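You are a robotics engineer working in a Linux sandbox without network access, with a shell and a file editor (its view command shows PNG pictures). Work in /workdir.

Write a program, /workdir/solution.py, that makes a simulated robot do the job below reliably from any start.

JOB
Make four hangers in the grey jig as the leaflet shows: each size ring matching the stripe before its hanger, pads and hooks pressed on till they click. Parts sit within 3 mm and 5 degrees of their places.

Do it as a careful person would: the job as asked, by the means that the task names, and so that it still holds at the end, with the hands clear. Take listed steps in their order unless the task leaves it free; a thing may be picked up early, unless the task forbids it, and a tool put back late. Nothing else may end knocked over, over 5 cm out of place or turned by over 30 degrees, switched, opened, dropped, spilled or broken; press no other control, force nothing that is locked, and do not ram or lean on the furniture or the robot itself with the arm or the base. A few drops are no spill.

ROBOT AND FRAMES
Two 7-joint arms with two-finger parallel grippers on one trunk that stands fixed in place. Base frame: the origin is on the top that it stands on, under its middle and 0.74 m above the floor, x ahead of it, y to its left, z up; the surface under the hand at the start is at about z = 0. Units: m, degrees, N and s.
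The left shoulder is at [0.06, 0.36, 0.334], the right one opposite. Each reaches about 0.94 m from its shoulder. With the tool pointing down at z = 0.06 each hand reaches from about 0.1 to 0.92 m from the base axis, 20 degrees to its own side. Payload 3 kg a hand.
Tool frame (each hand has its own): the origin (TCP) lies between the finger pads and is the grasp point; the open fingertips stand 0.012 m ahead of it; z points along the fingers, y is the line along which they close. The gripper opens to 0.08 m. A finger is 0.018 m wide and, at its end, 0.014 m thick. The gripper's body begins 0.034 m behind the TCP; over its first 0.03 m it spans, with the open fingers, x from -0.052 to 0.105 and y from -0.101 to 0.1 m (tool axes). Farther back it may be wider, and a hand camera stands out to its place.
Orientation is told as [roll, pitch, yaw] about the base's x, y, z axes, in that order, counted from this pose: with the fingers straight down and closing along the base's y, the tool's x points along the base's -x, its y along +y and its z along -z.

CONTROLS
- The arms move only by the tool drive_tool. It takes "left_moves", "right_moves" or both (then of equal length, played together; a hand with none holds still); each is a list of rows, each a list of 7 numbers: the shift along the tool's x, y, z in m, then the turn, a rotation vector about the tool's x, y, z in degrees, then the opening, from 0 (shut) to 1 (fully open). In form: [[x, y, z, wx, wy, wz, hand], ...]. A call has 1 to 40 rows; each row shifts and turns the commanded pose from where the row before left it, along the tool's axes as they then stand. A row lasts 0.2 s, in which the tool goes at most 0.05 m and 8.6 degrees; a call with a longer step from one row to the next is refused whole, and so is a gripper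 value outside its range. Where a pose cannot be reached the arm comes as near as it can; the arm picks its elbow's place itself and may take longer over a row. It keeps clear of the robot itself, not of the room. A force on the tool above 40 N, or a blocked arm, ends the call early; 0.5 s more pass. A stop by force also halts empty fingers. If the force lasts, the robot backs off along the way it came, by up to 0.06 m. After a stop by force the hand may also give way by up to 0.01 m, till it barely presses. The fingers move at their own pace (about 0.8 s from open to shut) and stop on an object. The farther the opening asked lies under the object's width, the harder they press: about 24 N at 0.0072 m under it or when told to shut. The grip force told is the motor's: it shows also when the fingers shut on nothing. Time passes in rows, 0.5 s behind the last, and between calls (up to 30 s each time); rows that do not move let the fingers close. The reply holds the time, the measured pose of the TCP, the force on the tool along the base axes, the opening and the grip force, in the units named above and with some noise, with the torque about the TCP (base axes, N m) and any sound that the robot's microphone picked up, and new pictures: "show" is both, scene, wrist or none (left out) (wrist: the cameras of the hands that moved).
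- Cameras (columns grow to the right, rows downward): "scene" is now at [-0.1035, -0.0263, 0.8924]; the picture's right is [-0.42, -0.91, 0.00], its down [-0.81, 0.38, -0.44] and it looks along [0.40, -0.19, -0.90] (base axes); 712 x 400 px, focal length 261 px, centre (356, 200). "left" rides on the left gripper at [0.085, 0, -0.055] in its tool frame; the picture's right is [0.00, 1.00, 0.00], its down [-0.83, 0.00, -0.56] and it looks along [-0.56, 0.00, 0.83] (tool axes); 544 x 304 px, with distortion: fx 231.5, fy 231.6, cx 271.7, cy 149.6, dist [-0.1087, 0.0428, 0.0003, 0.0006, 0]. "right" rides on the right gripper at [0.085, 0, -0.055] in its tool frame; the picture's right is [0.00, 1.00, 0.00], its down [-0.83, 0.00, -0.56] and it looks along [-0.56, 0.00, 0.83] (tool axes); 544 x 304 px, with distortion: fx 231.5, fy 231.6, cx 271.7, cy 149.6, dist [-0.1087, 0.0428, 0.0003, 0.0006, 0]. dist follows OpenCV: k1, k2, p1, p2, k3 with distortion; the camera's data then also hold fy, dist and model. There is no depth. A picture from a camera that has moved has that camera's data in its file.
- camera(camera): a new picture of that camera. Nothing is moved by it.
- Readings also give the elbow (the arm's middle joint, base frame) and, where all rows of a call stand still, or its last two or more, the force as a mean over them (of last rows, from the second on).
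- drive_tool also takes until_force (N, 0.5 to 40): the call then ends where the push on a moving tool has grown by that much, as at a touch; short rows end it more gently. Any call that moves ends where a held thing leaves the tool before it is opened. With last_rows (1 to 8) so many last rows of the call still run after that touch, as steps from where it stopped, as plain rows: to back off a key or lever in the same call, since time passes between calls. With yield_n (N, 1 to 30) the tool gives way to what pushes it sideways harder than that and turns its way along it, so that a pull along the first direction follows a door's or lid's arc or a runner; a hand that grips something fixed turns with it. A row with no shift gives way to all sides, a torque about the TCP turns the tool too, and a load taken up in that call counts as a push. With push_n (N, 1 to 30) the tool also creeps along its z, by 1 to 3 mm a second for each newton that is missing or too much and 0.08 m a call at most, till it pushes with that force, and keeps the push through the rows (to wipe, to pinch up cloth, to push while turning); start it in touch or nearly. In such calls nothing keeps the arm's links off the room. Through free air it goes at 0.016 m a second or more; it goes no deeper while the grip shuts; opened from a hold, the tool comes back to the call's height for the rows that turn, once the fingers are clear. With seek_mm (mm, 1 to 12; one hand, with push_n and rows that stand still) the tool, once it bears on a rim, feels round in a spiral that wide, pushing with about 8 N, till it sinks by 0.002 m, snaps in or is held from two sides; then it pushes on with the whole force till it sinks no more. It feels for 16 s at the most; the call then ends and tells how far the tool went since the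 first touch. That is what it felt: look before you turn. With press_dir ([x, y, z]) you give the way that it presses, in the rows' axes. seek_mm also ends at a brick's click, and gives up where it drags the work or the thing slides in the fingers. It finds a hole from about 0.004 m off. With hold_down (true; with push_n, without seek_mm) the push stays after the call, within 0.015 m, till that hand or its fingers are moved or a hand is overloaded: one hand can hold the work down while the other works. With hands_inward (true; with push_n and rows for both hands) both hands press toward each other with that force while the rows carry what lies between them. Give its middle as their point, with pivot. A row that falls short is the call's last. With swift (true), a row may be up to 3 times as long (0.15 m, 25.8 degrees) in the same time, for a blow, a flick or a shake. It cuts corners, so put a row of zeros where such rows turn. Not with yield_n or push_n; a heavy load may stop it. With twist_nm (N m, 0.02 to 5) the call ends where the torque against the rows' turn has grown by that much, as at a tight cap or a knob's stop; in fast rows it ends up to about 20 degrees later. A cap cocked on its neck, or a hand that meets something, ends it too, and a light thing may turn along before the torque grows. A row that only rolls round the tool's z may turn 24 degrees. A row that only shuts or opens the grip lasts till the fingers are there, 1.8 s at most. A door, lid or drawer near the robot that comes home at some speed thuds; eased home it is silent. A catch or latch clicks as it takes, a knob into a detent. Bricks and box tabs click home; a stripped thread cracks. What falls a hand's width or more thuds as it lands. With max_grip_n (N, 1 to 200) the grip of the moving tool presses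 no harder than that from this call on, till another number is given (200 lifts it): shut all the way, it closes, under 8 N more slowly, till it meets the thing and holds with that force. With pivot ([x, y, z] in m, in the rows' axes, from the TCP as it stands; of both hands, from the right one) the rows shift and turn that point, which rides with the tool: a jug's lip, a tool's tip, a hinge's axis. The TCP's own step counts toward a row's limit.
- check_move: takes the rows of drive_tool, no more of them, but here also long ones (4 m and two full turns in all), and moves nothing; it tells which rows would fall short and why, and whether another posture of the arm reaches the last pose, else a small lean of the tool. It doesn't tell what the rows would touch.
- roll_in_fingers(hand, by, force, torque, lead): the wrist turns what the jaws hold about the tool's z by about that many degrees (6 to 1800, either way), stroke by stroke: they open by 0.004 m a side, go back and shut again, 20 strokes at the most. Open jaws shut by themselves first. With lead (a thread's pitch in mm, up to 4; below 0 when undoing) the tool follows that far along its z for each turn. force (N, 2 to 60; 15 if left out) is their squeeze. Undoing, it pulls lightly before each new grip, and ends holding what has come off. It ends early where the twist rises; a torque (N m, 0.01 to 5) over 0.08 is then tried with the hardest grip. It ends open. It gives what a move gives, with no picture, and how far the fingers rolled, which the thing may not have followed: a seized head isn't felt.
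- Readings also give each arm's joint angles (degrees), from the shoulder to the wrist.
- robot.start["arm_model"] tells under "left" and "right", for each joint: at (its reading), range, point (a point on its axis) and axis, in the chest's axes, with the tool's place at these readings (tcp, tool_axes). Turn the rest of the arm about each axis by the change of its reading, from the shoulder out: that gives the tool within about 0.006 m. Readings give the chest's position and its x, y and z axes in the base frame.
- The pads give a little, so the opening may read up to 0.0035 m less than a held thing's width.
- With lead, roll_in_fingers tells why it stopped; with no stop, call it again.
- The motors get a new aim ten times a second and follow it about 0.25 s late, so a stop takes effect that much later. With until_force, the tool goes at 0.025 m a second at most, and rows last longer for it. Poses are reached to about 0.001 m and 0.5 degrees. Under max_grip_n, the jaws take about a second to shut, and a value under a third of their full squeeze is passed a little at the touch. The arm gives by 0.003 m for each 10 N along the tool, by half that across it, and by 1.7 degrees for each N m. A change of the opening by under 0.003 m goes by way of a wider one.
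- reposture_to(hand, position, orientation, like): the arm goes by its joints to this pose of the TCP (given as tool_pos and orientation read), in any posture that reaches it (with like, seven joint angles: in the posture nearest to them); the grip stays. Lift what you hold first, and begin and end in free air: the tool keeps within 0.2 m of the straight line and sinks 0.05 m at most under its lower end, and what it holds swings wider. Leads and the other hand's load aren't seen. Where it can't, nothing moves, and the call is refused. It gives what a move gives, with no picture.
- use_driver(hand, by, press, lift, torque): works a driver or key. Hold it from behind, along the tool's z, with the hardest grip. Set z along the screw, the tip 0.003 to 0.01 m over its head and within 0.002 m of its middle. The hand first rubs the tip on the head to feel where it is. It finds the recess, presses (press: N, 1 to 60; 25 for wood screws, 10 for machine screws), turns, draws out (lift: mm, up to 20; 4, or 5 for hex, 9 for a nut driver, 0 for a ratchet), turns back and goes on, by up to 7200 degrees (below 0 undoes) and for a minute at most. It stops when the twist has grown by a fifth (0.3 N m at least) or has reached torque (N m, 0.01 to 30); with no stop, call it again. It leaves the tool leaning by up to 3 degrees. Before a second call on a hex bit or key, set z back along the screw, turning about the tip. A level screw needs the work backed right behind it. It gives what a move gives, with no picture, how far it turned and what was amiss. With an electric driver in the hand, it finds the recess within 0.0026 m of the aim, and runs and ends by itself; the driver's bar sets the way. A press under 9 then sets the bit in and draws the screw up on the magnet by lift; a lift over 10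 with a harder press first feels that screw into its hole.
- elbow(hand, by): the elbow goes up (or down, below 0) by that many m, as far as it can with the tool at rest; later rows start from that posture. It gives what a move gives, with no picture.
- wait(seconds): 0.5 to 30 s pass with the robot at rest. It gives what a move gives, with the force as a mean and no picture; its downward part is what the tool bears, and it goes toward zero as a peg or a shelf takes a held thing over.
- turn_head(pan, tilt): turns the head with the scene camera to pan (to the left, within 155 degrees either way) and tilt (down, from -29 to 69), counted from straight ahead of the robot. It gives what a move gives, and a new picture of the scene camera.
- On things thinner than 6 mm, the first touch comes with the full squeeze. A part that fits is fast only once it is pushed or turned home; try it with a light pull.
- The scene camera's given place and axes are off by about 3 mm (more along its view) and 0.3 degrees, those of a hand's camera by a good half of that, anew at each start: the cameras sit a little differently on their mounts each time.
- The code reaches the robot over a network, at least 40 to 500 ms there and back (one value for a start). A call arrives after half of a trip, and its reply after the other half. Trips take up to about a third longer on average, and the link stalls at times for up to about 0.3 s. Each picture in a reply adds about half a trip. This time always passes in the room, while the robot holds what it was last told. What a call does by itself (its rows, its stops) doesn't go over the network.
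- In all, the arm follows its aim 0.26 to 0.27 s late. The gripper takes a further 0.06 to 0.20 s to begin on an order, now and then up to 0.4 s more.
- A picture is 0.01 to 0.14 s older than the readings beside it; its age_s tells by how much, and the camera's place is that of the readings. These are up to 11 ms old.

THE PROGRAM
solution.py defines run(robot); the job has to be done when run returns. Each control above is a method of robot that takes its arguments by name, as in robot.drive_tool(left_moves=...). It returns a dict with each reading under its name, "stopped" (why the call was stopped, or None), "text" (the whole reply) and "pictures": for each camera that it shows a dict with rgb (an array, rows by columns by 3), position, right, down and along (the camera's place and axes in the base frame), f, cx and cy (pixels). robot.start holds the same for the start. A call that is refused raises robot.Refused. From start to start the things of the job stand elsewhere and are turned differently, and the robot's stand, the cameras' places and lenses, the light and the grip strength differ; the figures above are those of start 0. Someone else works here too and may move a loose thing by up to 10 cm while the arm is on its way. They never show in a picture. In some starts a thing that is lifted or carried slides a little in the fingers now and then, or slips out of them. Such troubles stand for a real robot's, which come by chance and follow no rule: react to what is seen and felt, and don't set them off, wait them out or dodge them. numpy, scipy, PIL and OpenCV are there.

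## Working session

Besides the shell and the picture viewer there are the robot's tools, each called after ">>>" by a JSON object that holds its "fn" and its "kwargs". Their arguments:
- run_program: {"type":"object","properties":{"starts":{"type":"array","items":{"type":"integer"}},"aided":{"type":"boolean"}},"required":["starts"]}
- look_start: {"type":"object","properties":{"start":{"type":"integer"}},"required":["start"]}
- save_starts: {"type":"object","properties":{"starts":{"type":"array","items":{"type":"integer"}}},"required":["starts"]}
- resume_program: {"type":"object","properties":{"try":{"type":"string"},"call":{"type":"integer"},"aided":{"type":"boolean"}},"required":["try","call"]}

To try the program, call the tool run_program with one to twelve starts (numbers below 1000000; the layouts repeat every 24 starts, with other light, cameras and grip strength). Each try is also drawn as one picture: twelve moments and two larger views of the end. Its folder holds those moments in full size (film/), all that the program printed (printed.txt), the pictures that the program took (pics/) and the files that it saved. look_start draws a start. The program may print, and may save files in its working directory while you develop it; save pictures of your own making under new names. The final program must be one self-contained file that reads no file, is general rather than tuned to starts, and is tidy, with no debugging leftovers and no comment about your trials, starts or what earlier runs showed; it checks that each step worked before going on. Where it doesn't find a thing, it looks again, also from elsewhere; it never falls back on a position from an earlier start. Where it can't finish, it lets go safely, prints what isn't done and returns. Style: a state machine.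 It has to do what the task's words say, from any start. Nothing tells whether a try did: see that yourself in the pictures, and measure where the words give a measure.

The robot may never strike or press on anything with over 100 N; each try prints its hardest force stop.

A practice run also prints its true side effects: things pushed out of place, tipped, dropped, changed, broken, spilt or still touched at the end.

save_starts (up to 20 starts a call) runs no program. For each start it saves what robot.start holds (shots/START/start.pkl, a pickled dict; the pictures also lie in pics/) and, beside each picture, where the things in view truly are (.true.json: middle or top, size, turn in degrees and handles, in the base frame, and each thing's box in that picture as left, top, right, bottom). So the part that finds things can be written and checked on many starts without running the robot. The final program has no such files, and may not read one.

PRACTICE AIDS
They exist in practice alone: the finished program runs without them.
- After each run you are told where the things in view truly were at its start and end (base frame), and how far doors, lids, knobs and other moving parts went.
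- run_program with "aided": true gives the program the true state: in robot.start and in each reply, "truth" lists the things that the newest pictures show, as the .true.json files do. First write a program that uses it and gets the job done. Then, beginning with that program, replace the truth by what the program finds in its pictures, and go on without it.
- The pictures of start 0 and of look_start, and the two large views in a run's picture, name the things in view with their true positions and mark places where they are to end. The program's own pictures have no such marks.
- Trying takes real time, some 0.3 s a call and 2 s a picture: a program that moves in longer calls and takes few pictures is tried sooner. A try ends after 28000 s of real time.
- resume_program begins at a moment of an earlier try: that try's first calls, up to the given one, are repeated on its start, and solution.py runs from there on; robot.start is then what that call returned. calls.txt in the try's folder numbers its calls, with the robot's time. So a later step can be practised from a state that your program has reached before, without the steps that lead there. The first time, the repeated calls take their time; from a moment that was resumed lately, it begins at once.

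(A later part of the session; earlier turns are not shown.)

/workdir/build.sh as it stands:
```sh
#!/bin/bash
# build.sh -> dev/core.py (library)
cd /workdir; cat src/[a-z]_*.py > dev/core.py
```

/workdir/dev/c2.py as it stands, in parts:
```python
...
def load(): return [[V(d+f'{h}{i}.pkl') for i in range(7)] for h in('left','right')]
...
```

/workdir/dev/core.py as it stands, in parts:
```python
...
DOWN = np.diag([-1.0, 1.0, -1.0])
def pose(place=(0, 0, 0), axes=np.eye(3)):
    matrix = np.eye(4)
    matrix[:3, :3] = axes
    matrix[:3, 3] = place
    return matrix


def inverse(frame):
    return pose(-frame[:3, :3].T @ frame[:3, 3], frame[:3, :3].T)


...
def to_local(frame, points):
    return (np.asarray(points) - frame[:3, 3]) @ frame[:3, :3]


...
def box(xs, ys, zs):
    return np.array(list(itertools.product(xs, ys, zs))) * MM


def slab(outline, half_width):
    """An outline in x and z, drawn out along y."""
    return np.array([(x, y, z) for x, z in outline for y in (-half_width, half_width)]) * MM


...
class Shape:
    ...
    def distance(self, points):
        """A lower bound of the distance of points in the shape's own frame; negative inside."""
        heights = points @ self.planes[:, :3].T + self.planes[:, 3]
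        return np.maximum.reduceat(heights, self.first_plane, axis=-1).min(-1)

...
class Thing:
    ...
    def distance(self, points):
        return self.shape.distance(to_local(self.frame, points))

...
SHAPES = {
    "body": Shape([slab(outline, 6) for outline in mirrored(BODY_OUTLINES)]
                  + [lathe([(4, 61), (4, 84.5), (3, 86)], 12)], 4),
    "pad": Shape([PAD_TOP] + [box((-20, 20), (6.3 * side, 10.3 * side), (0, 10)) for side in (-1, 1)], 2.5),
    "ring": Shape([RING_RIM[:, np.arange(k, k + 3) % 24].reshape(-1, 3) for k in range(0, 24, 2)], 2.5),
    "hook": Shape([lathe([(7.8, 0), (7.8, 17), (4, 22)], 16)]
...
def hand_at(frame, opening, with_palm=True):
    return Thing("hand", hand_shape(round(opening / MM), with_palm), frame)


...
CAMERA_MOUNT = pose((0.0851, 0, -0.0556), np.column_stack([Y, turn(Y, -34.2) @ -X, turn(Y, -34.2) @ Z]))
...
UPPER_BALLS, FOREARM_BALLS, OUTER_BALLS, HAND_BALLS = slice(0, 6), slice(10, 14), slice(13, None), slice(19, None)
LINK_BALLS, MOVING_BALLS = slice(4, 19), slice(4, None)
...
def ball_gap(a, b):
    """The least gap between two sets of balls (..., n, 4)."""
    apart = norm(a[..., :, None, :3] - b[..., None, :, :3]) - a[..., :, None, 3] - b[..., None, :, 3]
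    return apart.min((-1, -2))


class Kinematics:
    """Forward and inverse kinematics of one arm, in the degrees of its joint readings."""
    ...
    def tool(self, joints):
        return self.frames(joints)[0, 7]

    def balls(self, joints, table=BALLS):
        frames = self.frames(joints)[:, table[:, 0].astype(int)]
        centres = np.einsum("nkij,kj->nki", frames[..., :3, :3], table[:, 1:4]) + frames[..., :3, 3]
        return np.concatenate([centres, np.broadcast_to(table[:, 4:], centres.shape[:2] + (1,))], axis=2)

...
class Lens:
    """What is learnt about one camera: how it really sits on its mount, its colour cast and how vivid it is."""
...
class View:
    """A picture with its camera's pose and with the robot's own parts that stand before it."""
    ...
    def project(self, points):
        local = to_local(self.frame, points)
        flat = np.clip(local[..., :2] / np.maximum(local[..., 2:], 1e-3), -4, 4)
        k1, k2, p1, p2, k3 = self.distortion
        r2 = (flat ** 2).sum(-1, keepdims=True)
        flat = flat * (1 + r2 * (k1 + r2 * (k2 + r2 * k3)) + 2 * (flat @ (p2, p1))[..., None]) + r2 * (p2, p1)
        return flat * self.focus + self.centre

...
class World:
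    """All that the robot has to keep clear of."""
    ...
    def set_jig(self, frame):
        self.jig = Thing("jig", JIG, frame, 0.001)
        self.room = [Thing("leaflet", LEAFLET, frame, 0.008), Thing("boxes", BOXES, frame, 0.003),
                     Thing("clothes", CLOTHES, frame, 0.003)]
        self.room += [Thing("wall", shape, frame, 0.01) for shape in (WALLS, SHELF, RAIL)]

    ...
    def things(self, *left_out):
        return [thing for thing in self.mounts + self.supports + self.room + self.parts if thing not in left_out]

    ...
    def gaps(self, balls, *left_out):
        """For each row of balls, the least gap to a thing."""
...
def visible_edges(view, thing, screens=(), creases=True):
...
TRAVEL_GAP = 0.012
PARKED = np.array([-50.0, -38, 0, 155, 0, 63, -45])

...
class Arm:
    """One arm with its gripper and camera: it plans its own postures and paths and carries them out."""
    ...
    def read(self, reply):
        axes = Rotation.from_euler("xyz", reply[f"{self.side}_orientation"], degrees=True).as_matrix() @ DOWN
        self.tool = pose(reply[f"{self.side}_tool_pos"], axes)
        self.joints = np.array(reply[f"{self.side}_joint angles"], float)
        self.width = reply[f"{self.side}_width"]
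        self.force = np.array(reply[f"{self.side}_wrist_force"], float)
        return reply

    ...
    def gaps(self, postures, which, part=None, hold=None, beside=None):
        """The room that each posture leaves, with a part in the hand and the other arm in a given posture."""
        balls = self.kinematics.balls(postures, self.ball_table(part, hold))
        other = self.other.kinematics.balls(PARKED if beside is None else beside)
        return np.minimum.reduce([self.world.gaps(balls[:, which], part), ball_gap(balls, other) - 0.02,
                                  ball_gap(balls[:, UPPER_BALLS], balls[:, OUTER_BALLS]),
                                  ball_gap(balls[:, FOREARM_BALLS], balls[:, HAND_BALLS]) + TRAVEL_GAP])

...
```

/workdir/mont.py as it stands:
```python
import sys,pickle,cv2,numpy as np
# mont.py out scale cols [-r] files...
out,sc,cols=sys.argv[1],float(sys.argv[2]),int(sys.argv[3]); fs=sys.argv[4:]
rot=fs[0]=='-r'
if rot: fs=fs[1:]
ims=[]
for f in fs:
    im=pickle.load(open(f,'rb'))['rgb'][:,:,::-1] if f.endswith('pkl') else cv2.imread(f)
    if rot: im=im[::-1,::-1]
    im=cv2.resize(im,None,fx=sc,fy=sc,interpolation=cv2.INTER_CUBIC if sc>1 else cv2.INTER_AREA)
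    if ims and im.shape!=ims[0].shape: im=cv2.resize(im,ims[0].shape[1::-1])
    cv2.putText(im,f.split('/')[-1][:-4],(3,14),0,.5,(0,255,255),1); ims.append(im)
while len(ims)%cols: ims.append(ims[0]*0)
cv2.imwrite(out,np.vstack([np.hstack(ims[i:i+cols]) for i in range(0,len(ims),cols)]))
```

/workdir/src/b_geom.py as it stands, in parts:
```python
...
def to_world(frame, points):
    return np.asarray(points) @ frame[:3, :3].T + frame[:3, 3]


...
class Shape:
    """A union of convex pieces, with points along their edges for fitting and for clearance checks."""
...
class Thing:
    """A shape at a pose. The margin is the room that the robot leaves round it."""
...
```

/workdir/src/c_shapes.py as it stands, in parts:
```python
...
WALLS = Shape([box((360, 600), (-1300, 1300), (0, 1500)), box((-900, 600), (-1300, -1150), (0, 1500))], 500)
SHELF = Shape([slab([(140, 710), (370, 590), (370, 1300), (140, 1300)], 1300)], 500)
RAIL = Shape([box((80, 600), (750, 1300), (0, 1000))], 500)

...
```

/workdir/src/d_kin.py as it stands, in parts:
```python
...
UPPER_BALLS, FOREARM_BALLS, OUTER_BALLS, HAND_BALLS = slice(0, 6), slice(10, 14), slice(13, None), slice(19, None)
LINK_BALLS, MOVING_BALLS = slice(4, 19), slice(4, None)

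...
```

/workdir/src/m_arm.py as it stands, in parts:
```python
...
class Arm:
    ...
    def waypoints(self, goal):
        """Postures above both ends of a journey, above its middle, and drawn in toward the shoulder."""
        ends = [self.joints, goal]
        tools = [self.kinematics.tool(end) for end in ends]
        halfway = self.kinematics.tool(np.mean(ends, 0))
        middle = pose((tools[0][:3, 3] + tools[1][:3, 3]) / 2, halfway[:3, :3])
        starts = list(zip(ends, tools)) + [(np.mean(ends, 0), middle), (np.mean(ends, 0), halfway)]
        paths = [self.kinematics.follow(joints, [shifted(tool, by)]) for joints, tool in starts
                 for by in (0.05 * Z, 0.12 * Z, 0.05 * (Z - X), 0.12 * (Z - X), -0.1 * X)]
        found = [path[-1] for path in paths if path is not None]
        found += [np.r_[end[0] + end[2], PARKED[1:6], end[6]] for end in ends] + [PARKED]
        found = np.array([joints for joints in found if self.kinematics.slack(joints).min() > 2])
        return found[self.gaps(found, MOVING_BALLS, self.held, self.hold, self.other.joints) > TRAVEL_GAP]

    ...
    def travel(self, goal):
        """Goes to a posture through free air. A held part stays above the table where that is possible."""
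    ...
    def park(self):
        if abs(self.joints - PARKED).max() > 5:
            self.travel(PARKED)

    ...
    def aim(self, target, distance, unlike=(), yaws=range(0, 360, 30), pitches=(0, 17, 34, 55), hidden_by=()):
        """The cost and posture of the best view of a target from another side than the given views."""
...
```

```bash
cd /workdir && python - <<'E'
s=open('src/c_shapes.py').read()
s=s.replace("slab([(140, 710), (370, 590), (370, 1300), (140, 1300)], 1300)","slab([(115, 715), (370, 585), (370, 1300), (115, 1300)], 1300)")
s=s.replace("box((80, 600), (750, 1300), (0, 1000))","box((30, 125), (615, 1300), (0, 850))")
open('src/c_shapes.py','w').write(s)
s=open('src/m_arm.py').read()
s=s.replace("[-50.0, -38, 0, 155, 0, 63, -45]","[-25.0, -62, 0, 158, 0, 84, -25]")
open('src/m_arm.py','w').write(s)
E
./build.sh; cat dev/core.py dev/rec.py dev/collect.py > solution.py; cd dev; python - <<'E'
from core import *
import pickle
np.set_printoptions(precision=3,suppress=True,linewidth=160)
st=pickle.load(open('../shots/5/start.pkl','rb'))
K=Kinematics('left',st); print(K.tool(PARKED)); b=K.balls(PARKED)[0]; print((b[:,:3]+b[:,3:]).max(0),(b[:,:3]-b[:,3:]).min(0),ball_gap(b[UPPER_BALLS],b[OUTER_BALLS]))
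E
```

```text
[[-1.    -0.     0.     0.276]
 [-0.     1.     0.     0.461]
 [-0.     0.    -1.     0.39 ]
 [ 0.     0.     0.     1.   ]]
[0.34  0.573 0.682] [-0.237  0.153  0.274] 0.11787817643780449
```

>>> {"fn": "run_program", "kwargs": {"starts": [0], "aided": true}}

```text
start 0: the program crashed; ended at 0 s after 0 calls; force stops 0; side effects: none; picture: runs/011_start0/film.png
truly, at the start (base frame, m): white hanger body middle [0.302, 0.145, 0.051], turned -90.0 degrees; yellow size ring middle [0.199, 0.141, 0.006], turned -90.0 degrees; white hanger body middle [0.346, 0.145, 0.051], turned -90.0 degrees; red size ring middle [0.167, 0.002, 0.006], turned 124.0 degrees; white hanger body middle [0.39, 0.145, 0.051], turned -90.0 degrees; green size ring middle [0.211, 0.271, 0.01], turned 31.0 degrees; white hanger body middle [0.434, 0.145, 0.051], turned -90.0 degrees; blue size ring middle [0.25, 0.04, 0.014], turned 93.0 degrees; grey shoulder pad middle [0.178, -0.25, 0.009], turned -15.0 degrees; black swivel hook middle [0.312, -0.342, 0.043], turned 19.0 degrees; grey shoulder pad middle [0.284, -0.695, 0.009], turned 0.0 degrees; grey shoulder pad middle [0.164, -0.144, 0.009], turned -17.0 degrees; black swivel hook middle [0.39, -0.68, 0.035], turned -46.0 degrees; grey shoulder pad middle [0.356, -0.498, 0.017], turned 60.0 degrees; grey shoulder pad middle [0.182, -0.312, 0.009], turned 52.0 degrees; grey shoulder pad middle [0.312, -0.413, 0.017], turned -44.0 degrees
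truly, at the end (base frame, m): white hanger body middle [0.302, 0.145, 0.051], turned -90.0 degrees; yellow size ring middle [0.199, 0.141, 0.006], turned -90.0 degrees; white hanger body middle [0.346, 0.145, 0.051], turned -90.0 degrees; red size ring middle [0.167, 0.002, 0.006], turned 124.0 degrees; white hanger body middle [0.39, 0.145, 0.051], turned -90.0 degrees; green size ring middle [0.211, 0.271, 0.01], turned 31.0 degrees; white hanger body middle [0.434, 0.145, 0.051], turned -90.0 degrees; blue size ring middle [0.25, 0.04, 0.014], turned 93.0 degrees; grey shoulder pad middle [0.178, -0.25, 0.009], turned -15.0 degrees; black swivel hook middle [0.312, -0.342, 0.043], turned 19.0 degrees; grey shoulder pad middle [0.284, -0.695, 0.009], turned 0.0 degrees; grey shoulder pad middle [0.164, -0.144, 0.009], turned -17.0 degrees; black swivel hook middle [0.39, -0.68, 0.035], turned -46.0 degrees; grey shoulder pad middle [0.356, -0.498, 0.017], turned 60.0 degrees; grey shoulder pad middle [0.182, -0.312, 0.009], turned 52.0 degrees; grey shoulder pad middle [0.312, -0.413, 0.017], turned -44.0 degrees
Traceback (most recent call last):
  File "solution.py", line 998, in run
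    for a in arms: a.park()
                   ~~~~~~^^
  File "solution.py", line 896, in park
    self.travel(PARKED)
    ~~~~~~~~~~~^^^^^^^^
  File "solution.py", line 869, in travel
    raise Trouble(f"the {self.side} arm has no free path")
<run_path>.Trouble: the left arm has no free path
```

```bash
cd /workdir/dev && cat > mock.py <<'E'
from core import *
import pickle,time
np.set_printoptions(precision=3,suppress=True,linewidth=170)
JY=[-.16,.14,-.16,-.16,-.16,.04,-.06,.14,-.06,.04,-.06,.04,.04,.14,.04,.14,-.06,.14,.14,-.16,.14,.14,.04,-.06]
class Mock:
    class Refused(Exception): pass
    def __init__(s,n):
        s.start=pickle.load(open(f'/workdir/shots/{n%24}/start.pkl','rb')); s.K={h:Kinematics(h,s.start) for h in('left','right')}
        s.q={h:np.array(s.start[h+'_joint angles']) for h in s.K}; s.w={h:.08 for h in s.K}; s.t=0; s.n=0
    def reply(s):
        r={'stopped':None}; s.n+=1
        for h in s.K:
            T=s.K[h].tool(s.q[h]); r.update({h+'_tool_pos':T[:3,3],h+'_orientation':Rotation.from_matrix(T[:3,:3]@DOWN).as_euler('xyz',degrees=True),h+'_joint angles':s.q[h],h+'_width':s.w[h],h+'_wrist_force':[0,0,0]})
        return r
    def reposture_to(s,hand,position,orientation,like):
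        s.t+=1.2+abs(s.q[hand]-like).max()/42; s.q[hand]=np.array(like); return s.reply()
def setup(n):
    robot=Mock(n); world=World([k.shoulder for k in robot.K.values()]); arms=[Arm(robot,h,robot.K[h],world) for h in robot.K]
    arms[0].other,arms[1].other=arms[::-1]; world.set_jig(pose((.334,JY[n%24],0)))
    return robot,world,arms
E
cat > t3.py <<'E'
from mock import *
robot,world,arms=setup(0); a=arms[0]
b=a.kinematics.balls(PARKED)
print(a.gaps(PARKED,MOVING_BALLS),a.gaps(a.joints,MOVING_BALLS))
print([(t.kind,(t.distance(b[0,4:,:3])-b[0,4:,3]).min().round(3)) for t in world.things()],ball_gap(b[:,FOREARM_BALLS],b[:,HAND_BALLS]))
p=np.linspace(a.joints,PARKED,12); print(a.gaps(p,MOVING_BALLS,None,None,a.other.joints))
b=a.kinematics.balls(a.joints)
print([(t.kind,(t.distance(b[0,4:,:3])-b[0,4:,3]).min().round(3)) for t in world.things()],ball_gap(b[:,FOREARM_BALLS],b[:,HAND_BALLS]))
E
python t3.py
```

```text
[0.007] [0.034]
[('post', np.float64(0.124)), ('column', np.float64(0.007)), ('column', np.float64(0.488)), ('table', np.float64(0.34)), ('jig', np.float64(0.318)), ('leaflet', np.float64(0.365)), ('boxes', np.float64(0.312)), ('clothes', np.float64(0.367)), ('wall', np.float64(0.354)), ('wall', np.float64(0.119)), ('wall', np.float64(0.024))] [0.115]
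[ 0.034 -0.001 -0.026 -0.042 -0.048 -0.045 -0.035 -0.037 -0.058 -0.026 -0.015  0.007]
[('post', np.float64(0.231)), ('column', np.float64(0.072)), ('column', np.float64(0.409)), ('table', np.float64(0.308)), ('jig', np.float64(0.286)), ('leaflet', np.float64(0.087)), ('boxes', np.float64(0.246)), ('clothes', np.float64(0.183)), ('wall', np.float64(0.072)), ('wall', np.float64(0.034)), ('wall', np.float64(0.118))] [0.093]
```

```bash
cd /workdir && sed -i 's/slice(4, 19), slice(4, None)/slice(5, 19), slice(5, None)/' src/d_kin.py && sed -i 's/0.12 \* (Z - X), -0.1 \* X)\]/0.12 * (Z - X), -0.1 * X, -0.2 * X)]/' src/m_arm.py && ./build.sh && cd dev && cat > t4.py <<'E'
from mock import *
for s in range(24):
    robot,world,arms=setup(s); frame=world.jig.frame; t=time.time()
    world.room.append(Thing('wall',Shape([box((-384,166),(-600,600),(0,100))],500),frame))
    try:
        for a in arms: a.park()
        print(s,robot.n,end=' ')
        if s in(0,1,5,6):
          for a,side in zip(arms,(1,-1)):
            for yaw,pitch,dist in((-90,10,.2),(-170,10,.2),(-10,10,.2)):
                c,q=a.aim(to_world(frame,(0,0,.013)),dist,yaws=[side*yaw+d for d in(0,-20,20)],pitches=(pitch,25,34))
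                if q is None: print('no calib',a.side,yaw); continue
                a.travel(q)
            for x,y in((-.13,.1),(.09,.1),(.09,.3),(.09,.5),(-.13,.5),(-.13,.3)):
                for dx in(0,.04,.08):
                    c,q=a.aim(to_world(frame,(x+dx,side*y,0)),.3,yaws=(0,-30*side,30*side),pitches=(34,45) if x<0 else (34,))
                    if q is not None: break
                if q is None: print('no survey',a.side,x,y); continue
                a.travel(q); print(round(c,1),dx,end='|')
            a.park()
          print(robot.n,robot.t,time.time()-t)
    except Trouble as e: print(s,e)
E
python t4.py
```

```text
0 4 no calib left -90
no calib left -170
no calib left -10
2.4 0|2.3 0|2.1 0|2.1 0|2.2 0|1.9 0|no calib right -90
no calib right -170
no calib right -10
2.3 0|2.1 0|2.0 0|2.1 0|1.9 0|2.0 0|20 42.37699074511555 0.9200224876403809
1 2 no calib left -90
no calib left -170
no calib left -10
2.3 0|2.1 0|2.0 0|2.2 0|2.4 0|2.2 0|no calib right -90
no calib right -170
no calib right -10
2.4 0|2.3 0|2.1 0|2.0 0|2.2 0|2.0 0|16 33.807242807834655 0.4335184097290039
2 3 3 3 4 3 5 2 no calib left -90
no calib left -170
no calib left -10
2.2 0|2.1 0|2.0 0|2.3 0|2.6 0|2.2 0|no calib right -90
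no calib right -170
no calib right -10
2.3 0|2.1 0|2.0 0|2.0 0|2.1 0|2.1 0|16 33.10353096036103 0.4103281497955322
6 3 no calib left -90
no calib left -170
no calib left -10
2.3 0|2.2 0|2.0 0|2.3 0|2.5 0|2.0 0|no calib right -90
no calib right -170
no calib right -10
2.3 0|2.1 0|2.0 0|2.0 0|2.0 0|2.1 0|17 34.3281808919299 0.5030245780944824
7 3 8 3 9 2 10 3 11 3 12 3 13 3 14 2 15 2 16 3 17 2 18 3 19 3 20 2 21 3 22 2 23 3 
```

```bash
cd /workdir && sed -i 's/((-90,10,.2),(-170,10,.2),(-10,10,.2))/((-90,15,.23),(-170,15,.23),(-10,15,.23))/' dev/collect.py && sed -i 's/(0,100))\]/(0,90))]/' dev/collect.py && cat dev/core.py dev/rec.py dev/collect.py > solution.py
```

```text
(no output)
```

>>> {"fn": "run_program", "kwargs": {"starts": [8], "aided": true}}

```text
start 8: the program ran to its end; ended at 102 s after 78 calls; force stops 0; side effects: none; picture: runs/012_start8/film.png
truly, at the start (base frame, m): white hanger body middle [0.304, 0.244, 0.051], turned -90.0 degrees; yellow size ring middle [0.253, 0.343, 0.014], turned 127.0 degrees; white hanger body middle [0.348, 0.245, 0.051], turned -90.0 degrees; red size ring middle [0.265, 0.423, 0.006], turned 124.0 degrees; white hanger body middle [0.392, 0.245, 0.051], turned -90.0 degrees; green size ring middle [0.185, -0.067, 0.006], turned -59.0 degrees; white hanger body middle [0.436, 0.245, 0.051], turned -90.0 degrees; blue size ring middle [0.175, 0.059, 0.006], turned 8.0 degrees; grey shoulder pad middle [0.363, -0.432, 0.017], turned 16.0 degrees; grey shoulder pad middle [0.472, -0.526, 0.009], turned -20.0 degrees; black swivel hook middle [0.465, -0.373, 0.033], turned -30.0 degrees; grey shoulder pad middle [0.276, -0.246, 0.017], turned -49.0 degrees; grey shoulder pad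 middle [0.135, -0.116, 0.009], turned 66.0 degrees; black swivel hook middle [0.366, -0.551, 0.016], turned 160.0 degrees; grey shoulder pad middle [0.243, -0.49, 0.017], turned -112.0 degrees; black swivel hook middle [0.471, -0.296, 0.035], turned -127.0 degrees
truly, at the end (base frame, m): white hanger body middle [0.304, 0.244, 0.051], turned -90.0 degrees; yellow size ring middle [0.253, 0.343, 0.014], turned 127.0 degrees; white hanger body middle [0.348, 0.245, 0.051], turned -90.0 degrees; red size ring middle [0.265, 0.423, 0.006], turned 124.0 degrees; white hanger body middle [0.392, 0.245, 0.051], turned -90.0 degrees; green size ring middle [0.185, -0.067, 0.006], turned -59.0 degrees; white hanger body middle [0.436, 0.245, 0.051], turned -90.0 degrees; blue size ring middle [0.175, 0.059, 0.006], turned 8.0 degrees; grey shoulder pad middle [0.363, -0.432, 0.017], turned 16.0 degrees; grey shoulder pad middle [0.472, -0.526, 0.009], turned -20.0 degrees; black swivel hook middle [0.465, -0.373, 0.033], turned -30.0 degrees; grey shoulder pad middle [0.276, -0.246, 0.017], turned -49.0 degrees; grey shoulder pad middle [0.135, -0.116, 0.009], turned 66.0 degrees; black swivel hook middle [0.366, -0.551, 0.016], turned 160.0 degrees; grey shoulder pad middle [0.243, -0.49, 0.017], turned -112.0 degrees; black swivel hook middle [0.471, -0.296, 0.035], turned -127.0 degrees
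real 82 cpu 5
```

```bash
cd /workdir; grep -c REFUSED runs/012*/log.txt; python mont.py v/a.png .55 6 $(ls runs/012_start8/pics/*{left,right}.png | sort | tail -n +3 | head -36)
```

```text
0
```

View /workdir/v/a.png

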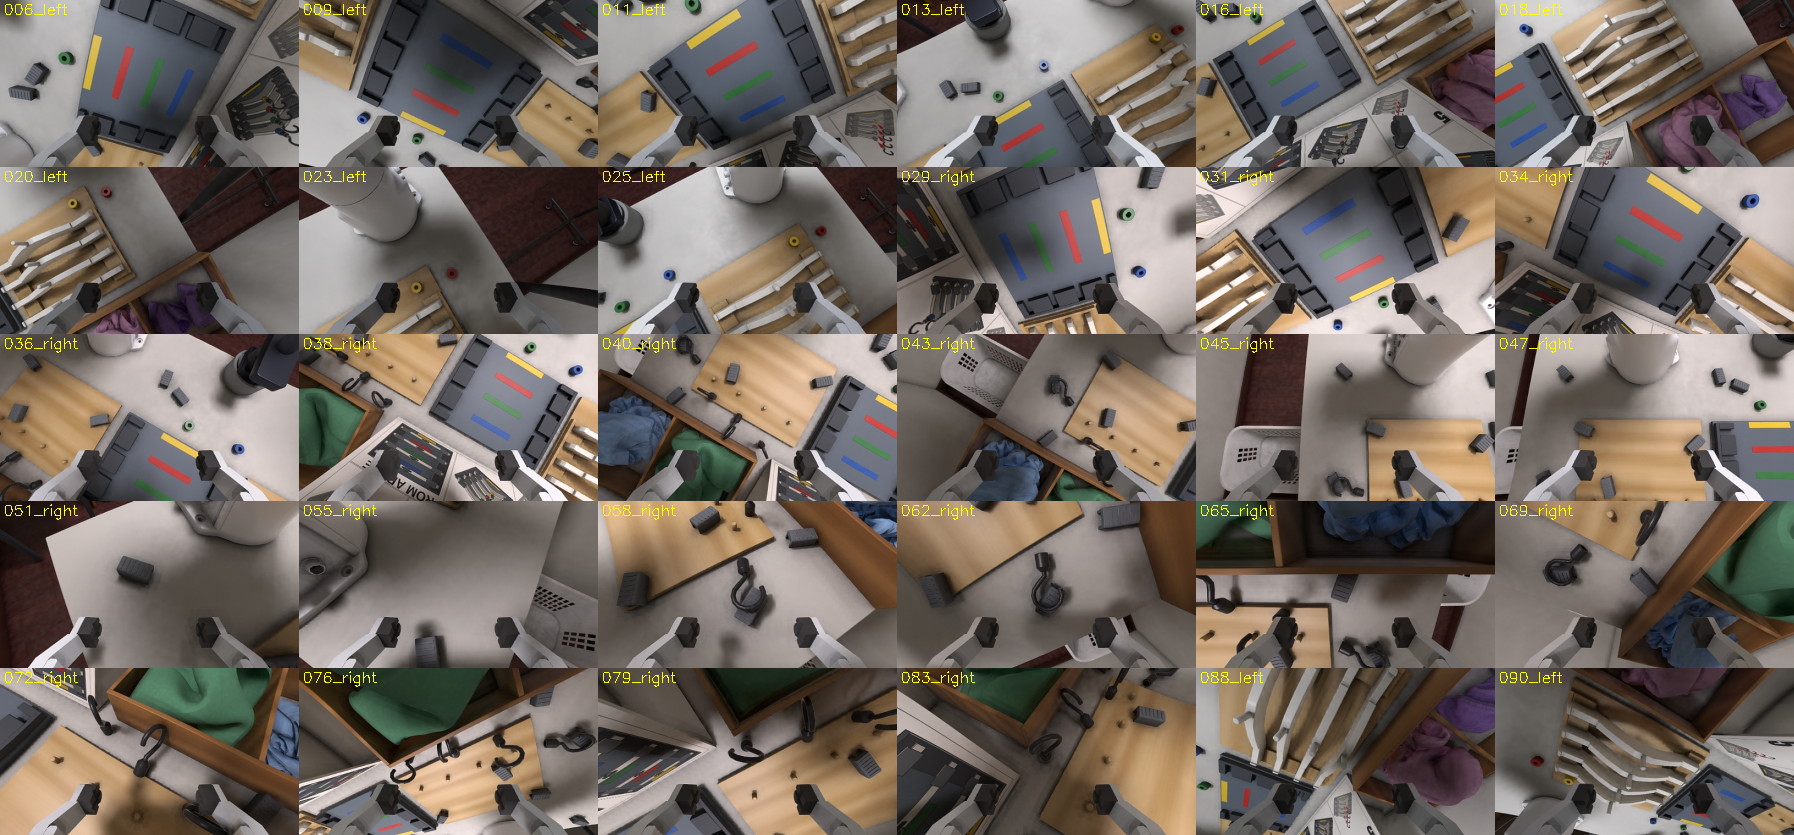

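```bash
cd /workdir/dev && cat > data.py <<'E'
from core import *
import pickle,glob,time,os
np.set_printoptions(precision=3,suppress=True,linewidth=170)
SH=[(.06,.36,.334),(.06,-.36,.334)]
def load_view(f,lenses):
    d=pickle.load(open(f,'rb')); d['rgb']=cv2.imdecode(d['png'],1); c=d['cam']
    v=View(d,lenses.setdefault(c,Lens())); v.d=d; v.side=c; v.n=int(f[-8:-4])
    if c!='scene':
        v.tool=v.told@inverse(CAMERA_MOUNT); v.blockers.append(hand_at(v.tool,d['read'][c+'_width'],False))
    return v
def load(run):
    lenses={}; return {int(f[-8:-4]):load_view(f,lenses) for f in sorted(glob.glob(f'/workdir/runs/{run}/p0*.pkl'))}
def kind_of(t): return next((k for k in SHAPES if t['name'].endswith(k)),None)
def crop(v,p,things=(),size=.11,px=240,text='',screens=()):
    c=v.project(np.array(p,float)); r=size/2*v.focus[0]/max(to_local(v.frame,p)[2],.03); s=px/(2*r)
    im=cv2.warpAffine(v.rgb[:,:,::-1],np.array([[s,0,px/2-s*c[0]],[0,s,px/2-s*c[1]]]),(px,px),flags=cv2.INTER_CUBIC)
    im=(255*(np.clip(im,0,255)/max(np.percentile(im,99),1)).clip(0,1)**.75).astype(np.uint8).copy()
    for t in things:
        e=visible_edges(v,t,[k for k in screens if k is not t])
        for q,o in zip((e.pixels-c)*s+px/2,e.outer):
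            if 0<=q[0]<px-1 and 0<=q[1]<px-1: im[int(q[1]+.5),int(q[0]+.5)]=(0,255,0) if o else (255,0,255)
    cv2.putText(im,text,(2,11),0,.38,(0,255,255)); return im
def sheet(ims,cols,out='/workdir/v/a.png'):
    ims=list(ims)
    while len(ims)%cols: ims.append(ims[0]*0)
    cv2.imwrite(out,np.vstack([np.hstack(ims[i:i+cols]) for i in range(0,len(ims),cols)]))
E
python - <<'E'
from data import *
V=load('012_start8'); print(list(V))
tags=pickle.load(open('../runs/012_start8/tags.pkl','rb'))[0]
for n in list(tags)[18:21]: print(n,V[n].tool[:3,3],[(t['name'][-4:],t['centre'],t['yaw']) for t in V[n].d['truth'] if 'pad' in t['name']][:3])
E
sed -n 48,64p ../runs/012_start8/log.txt | cut -c1-120
```

```text
[5, 7, 9, 11, 13, 15, 17, 19, 21, 24, 26, 28, 30, 32, 34, 36, 38, 40, 43, 46, 49, 52, 55, 58, 60, 63, 66, 69, 73, 75, 78]
43 [ 0.148 -0.587  0.047] [(' pad', [0.363, -0.432, 0.017], 16.0), (' pad', [0.472, -0.526, 0.009], -20.0), (' pad', [0.276, -0.246, 0.017], -49.0)]
46 [ 0.051 -0.587  0.047] [(' pad', [0.363, -0.432, 0.017], 16.0), (' pad', [0.472, -0.526, 0.009], -20.0), (' pad', [0.276, -0.246, 0.017], -49.0)]
49 [ 0.339 -0.6    0.055] [(' pad', [0.363, -0.432, 0.017], 16.0), (' pad', [0.472, -0.526, 0.009], -20.0), (' pad', [0.276, -0.246, 0.017], -49.0)]
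48 repos r  58.7 [0.339, -0.5999, 0.0544] [-0.1, 54.8, -119.8] [0.4, 0.4, -0.4] 0.08  
49 camer r        {'taken': ''}
50 repos r  60.4 [0.3407, -0.5821, 0.1044] [-5.7, 34.0, -121.9] [0.7, 0.6, 0.3] 0.08  
51 repos r  61.7 [0.3559, -0.5689, 0.0809] [0.0, 17.0, -120.1] [-0.6, -0.1, -0.5] 0.08  
52 camer r        {'taken': ''}
53 repos r  63.6 [0.3534, -0.5472, 0.1272] [1.3, 16.5, -149.5] [-0.1, -0.2, -0.3] 0.08  
54 repos r  65.2 [0.4518, -0.526, 0.0737] [0.2, 17.0, 179.9] [0.2, 0.0, -0.1] 0.08  
55 camer r        {'taken': ''}
56 repos r  67.8 [0.4563, -0.5165, 0.1417] [8.7, 9.8, -117.8] [0.6, 0.3, -0.1] 0.08  
57 repos r  69.3 [0.4617, -0.5071, 0.1107] [0.0, -0.3, -59.8] [-0.6, -0.2, -0.2] 0.08  
58 camer r        {'taken': ''}
59 repos r  73.4 [0.4162, -0.4009, 0.0712] [-0.3, 55.1, -150.1] [0.3, 0.6, -1.2] 0.08  
60 camer r        {'taken': ''}
61 repos r  76.4 [0.4037, -0.376, 0.132] [33.7, -5.9, 2.1] [-0.8, -0.1, -0.2] 0.08  
62 repos r  79.3 [0.4846, -0.3838, 0.1345] [0.1, 0.1, 150.1] [0.5, -0.3, -1.1] 0.08  
63 camer r        {'taken': ''}
64 repos r  81.2 [0.4841, -0.3461, 0.1701] [4.7, 11.0, 149.0] [0.5, 0.0, -0.2] 0.08  
```

```bash
cd /workdir/dev && python - <<'E'
from data import *
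V=load('012_start8')
for n in (38,40,43,46,49,52): print(n,V[n].tool[:3,3],V[n].d['read']['time_s'],[(t['centre'],t['yaw']) for t in V[n].d['truth'] if 'pad' in t['name'] and t['centre'][0]<.22 and t['centre'][1]<-.45])
E
sed -n 40,47p ../runs/012_start8/log.txt | cut -c1-120
```

```text
38 [ 0.287 -0.556  0.195] 44.9 [([0.1, -0.559, 0.009], 43.0)]
40 [ 0.287 -0.357  0.196] 47.1 [([0.1, -0.559, 0.009], 43.0)]
43 [ 0.148 -0.587  0.047] 52.6 [([0.056, -0.571, 0.009], 40.0)]
46 [ 0.051 -0.587  0.047] 56.0 [([0.022, -0.582, 0.009], 39.0)]
49 [ 0.339 -0.6    0.055] 58.7 []
52 [ 0.356 -0.569  0.081] 61.7 []
40 camer r        {'taken': ''}
41 repos r  49.4 [0.2763, -0.4609, 0.39] [-0.2, -0.1, -0.2] [0.1, -0.7, 0.0] 0.08  
42 repos r  52.6 [0.1488, -0.5878, 0.0471] [0.1, 55.1, -30.0] [0.1, 0.0, 1.6] 0.08  
43 camer r        {'taken': ''}
44 repos r  54.4 [0.0996, -0.5877, 0.0973] [1.6, 53.7, -88.6] [-0.9, -0.5, 0.1] 0.08  
45 repos r  56.0 [0.0504, -0.5878, 0.0472] [0.0, 55.3, -149.9] [0.7, 0.3, -0.4] 0.08  
46 camer r        {'taken': ''}
47 repos r  57.4 [0.0946, -0.5942, 0.0506] [-0.8, 54.0, -135.0] [0.2, 0.5, 0.0] 0.08  
```

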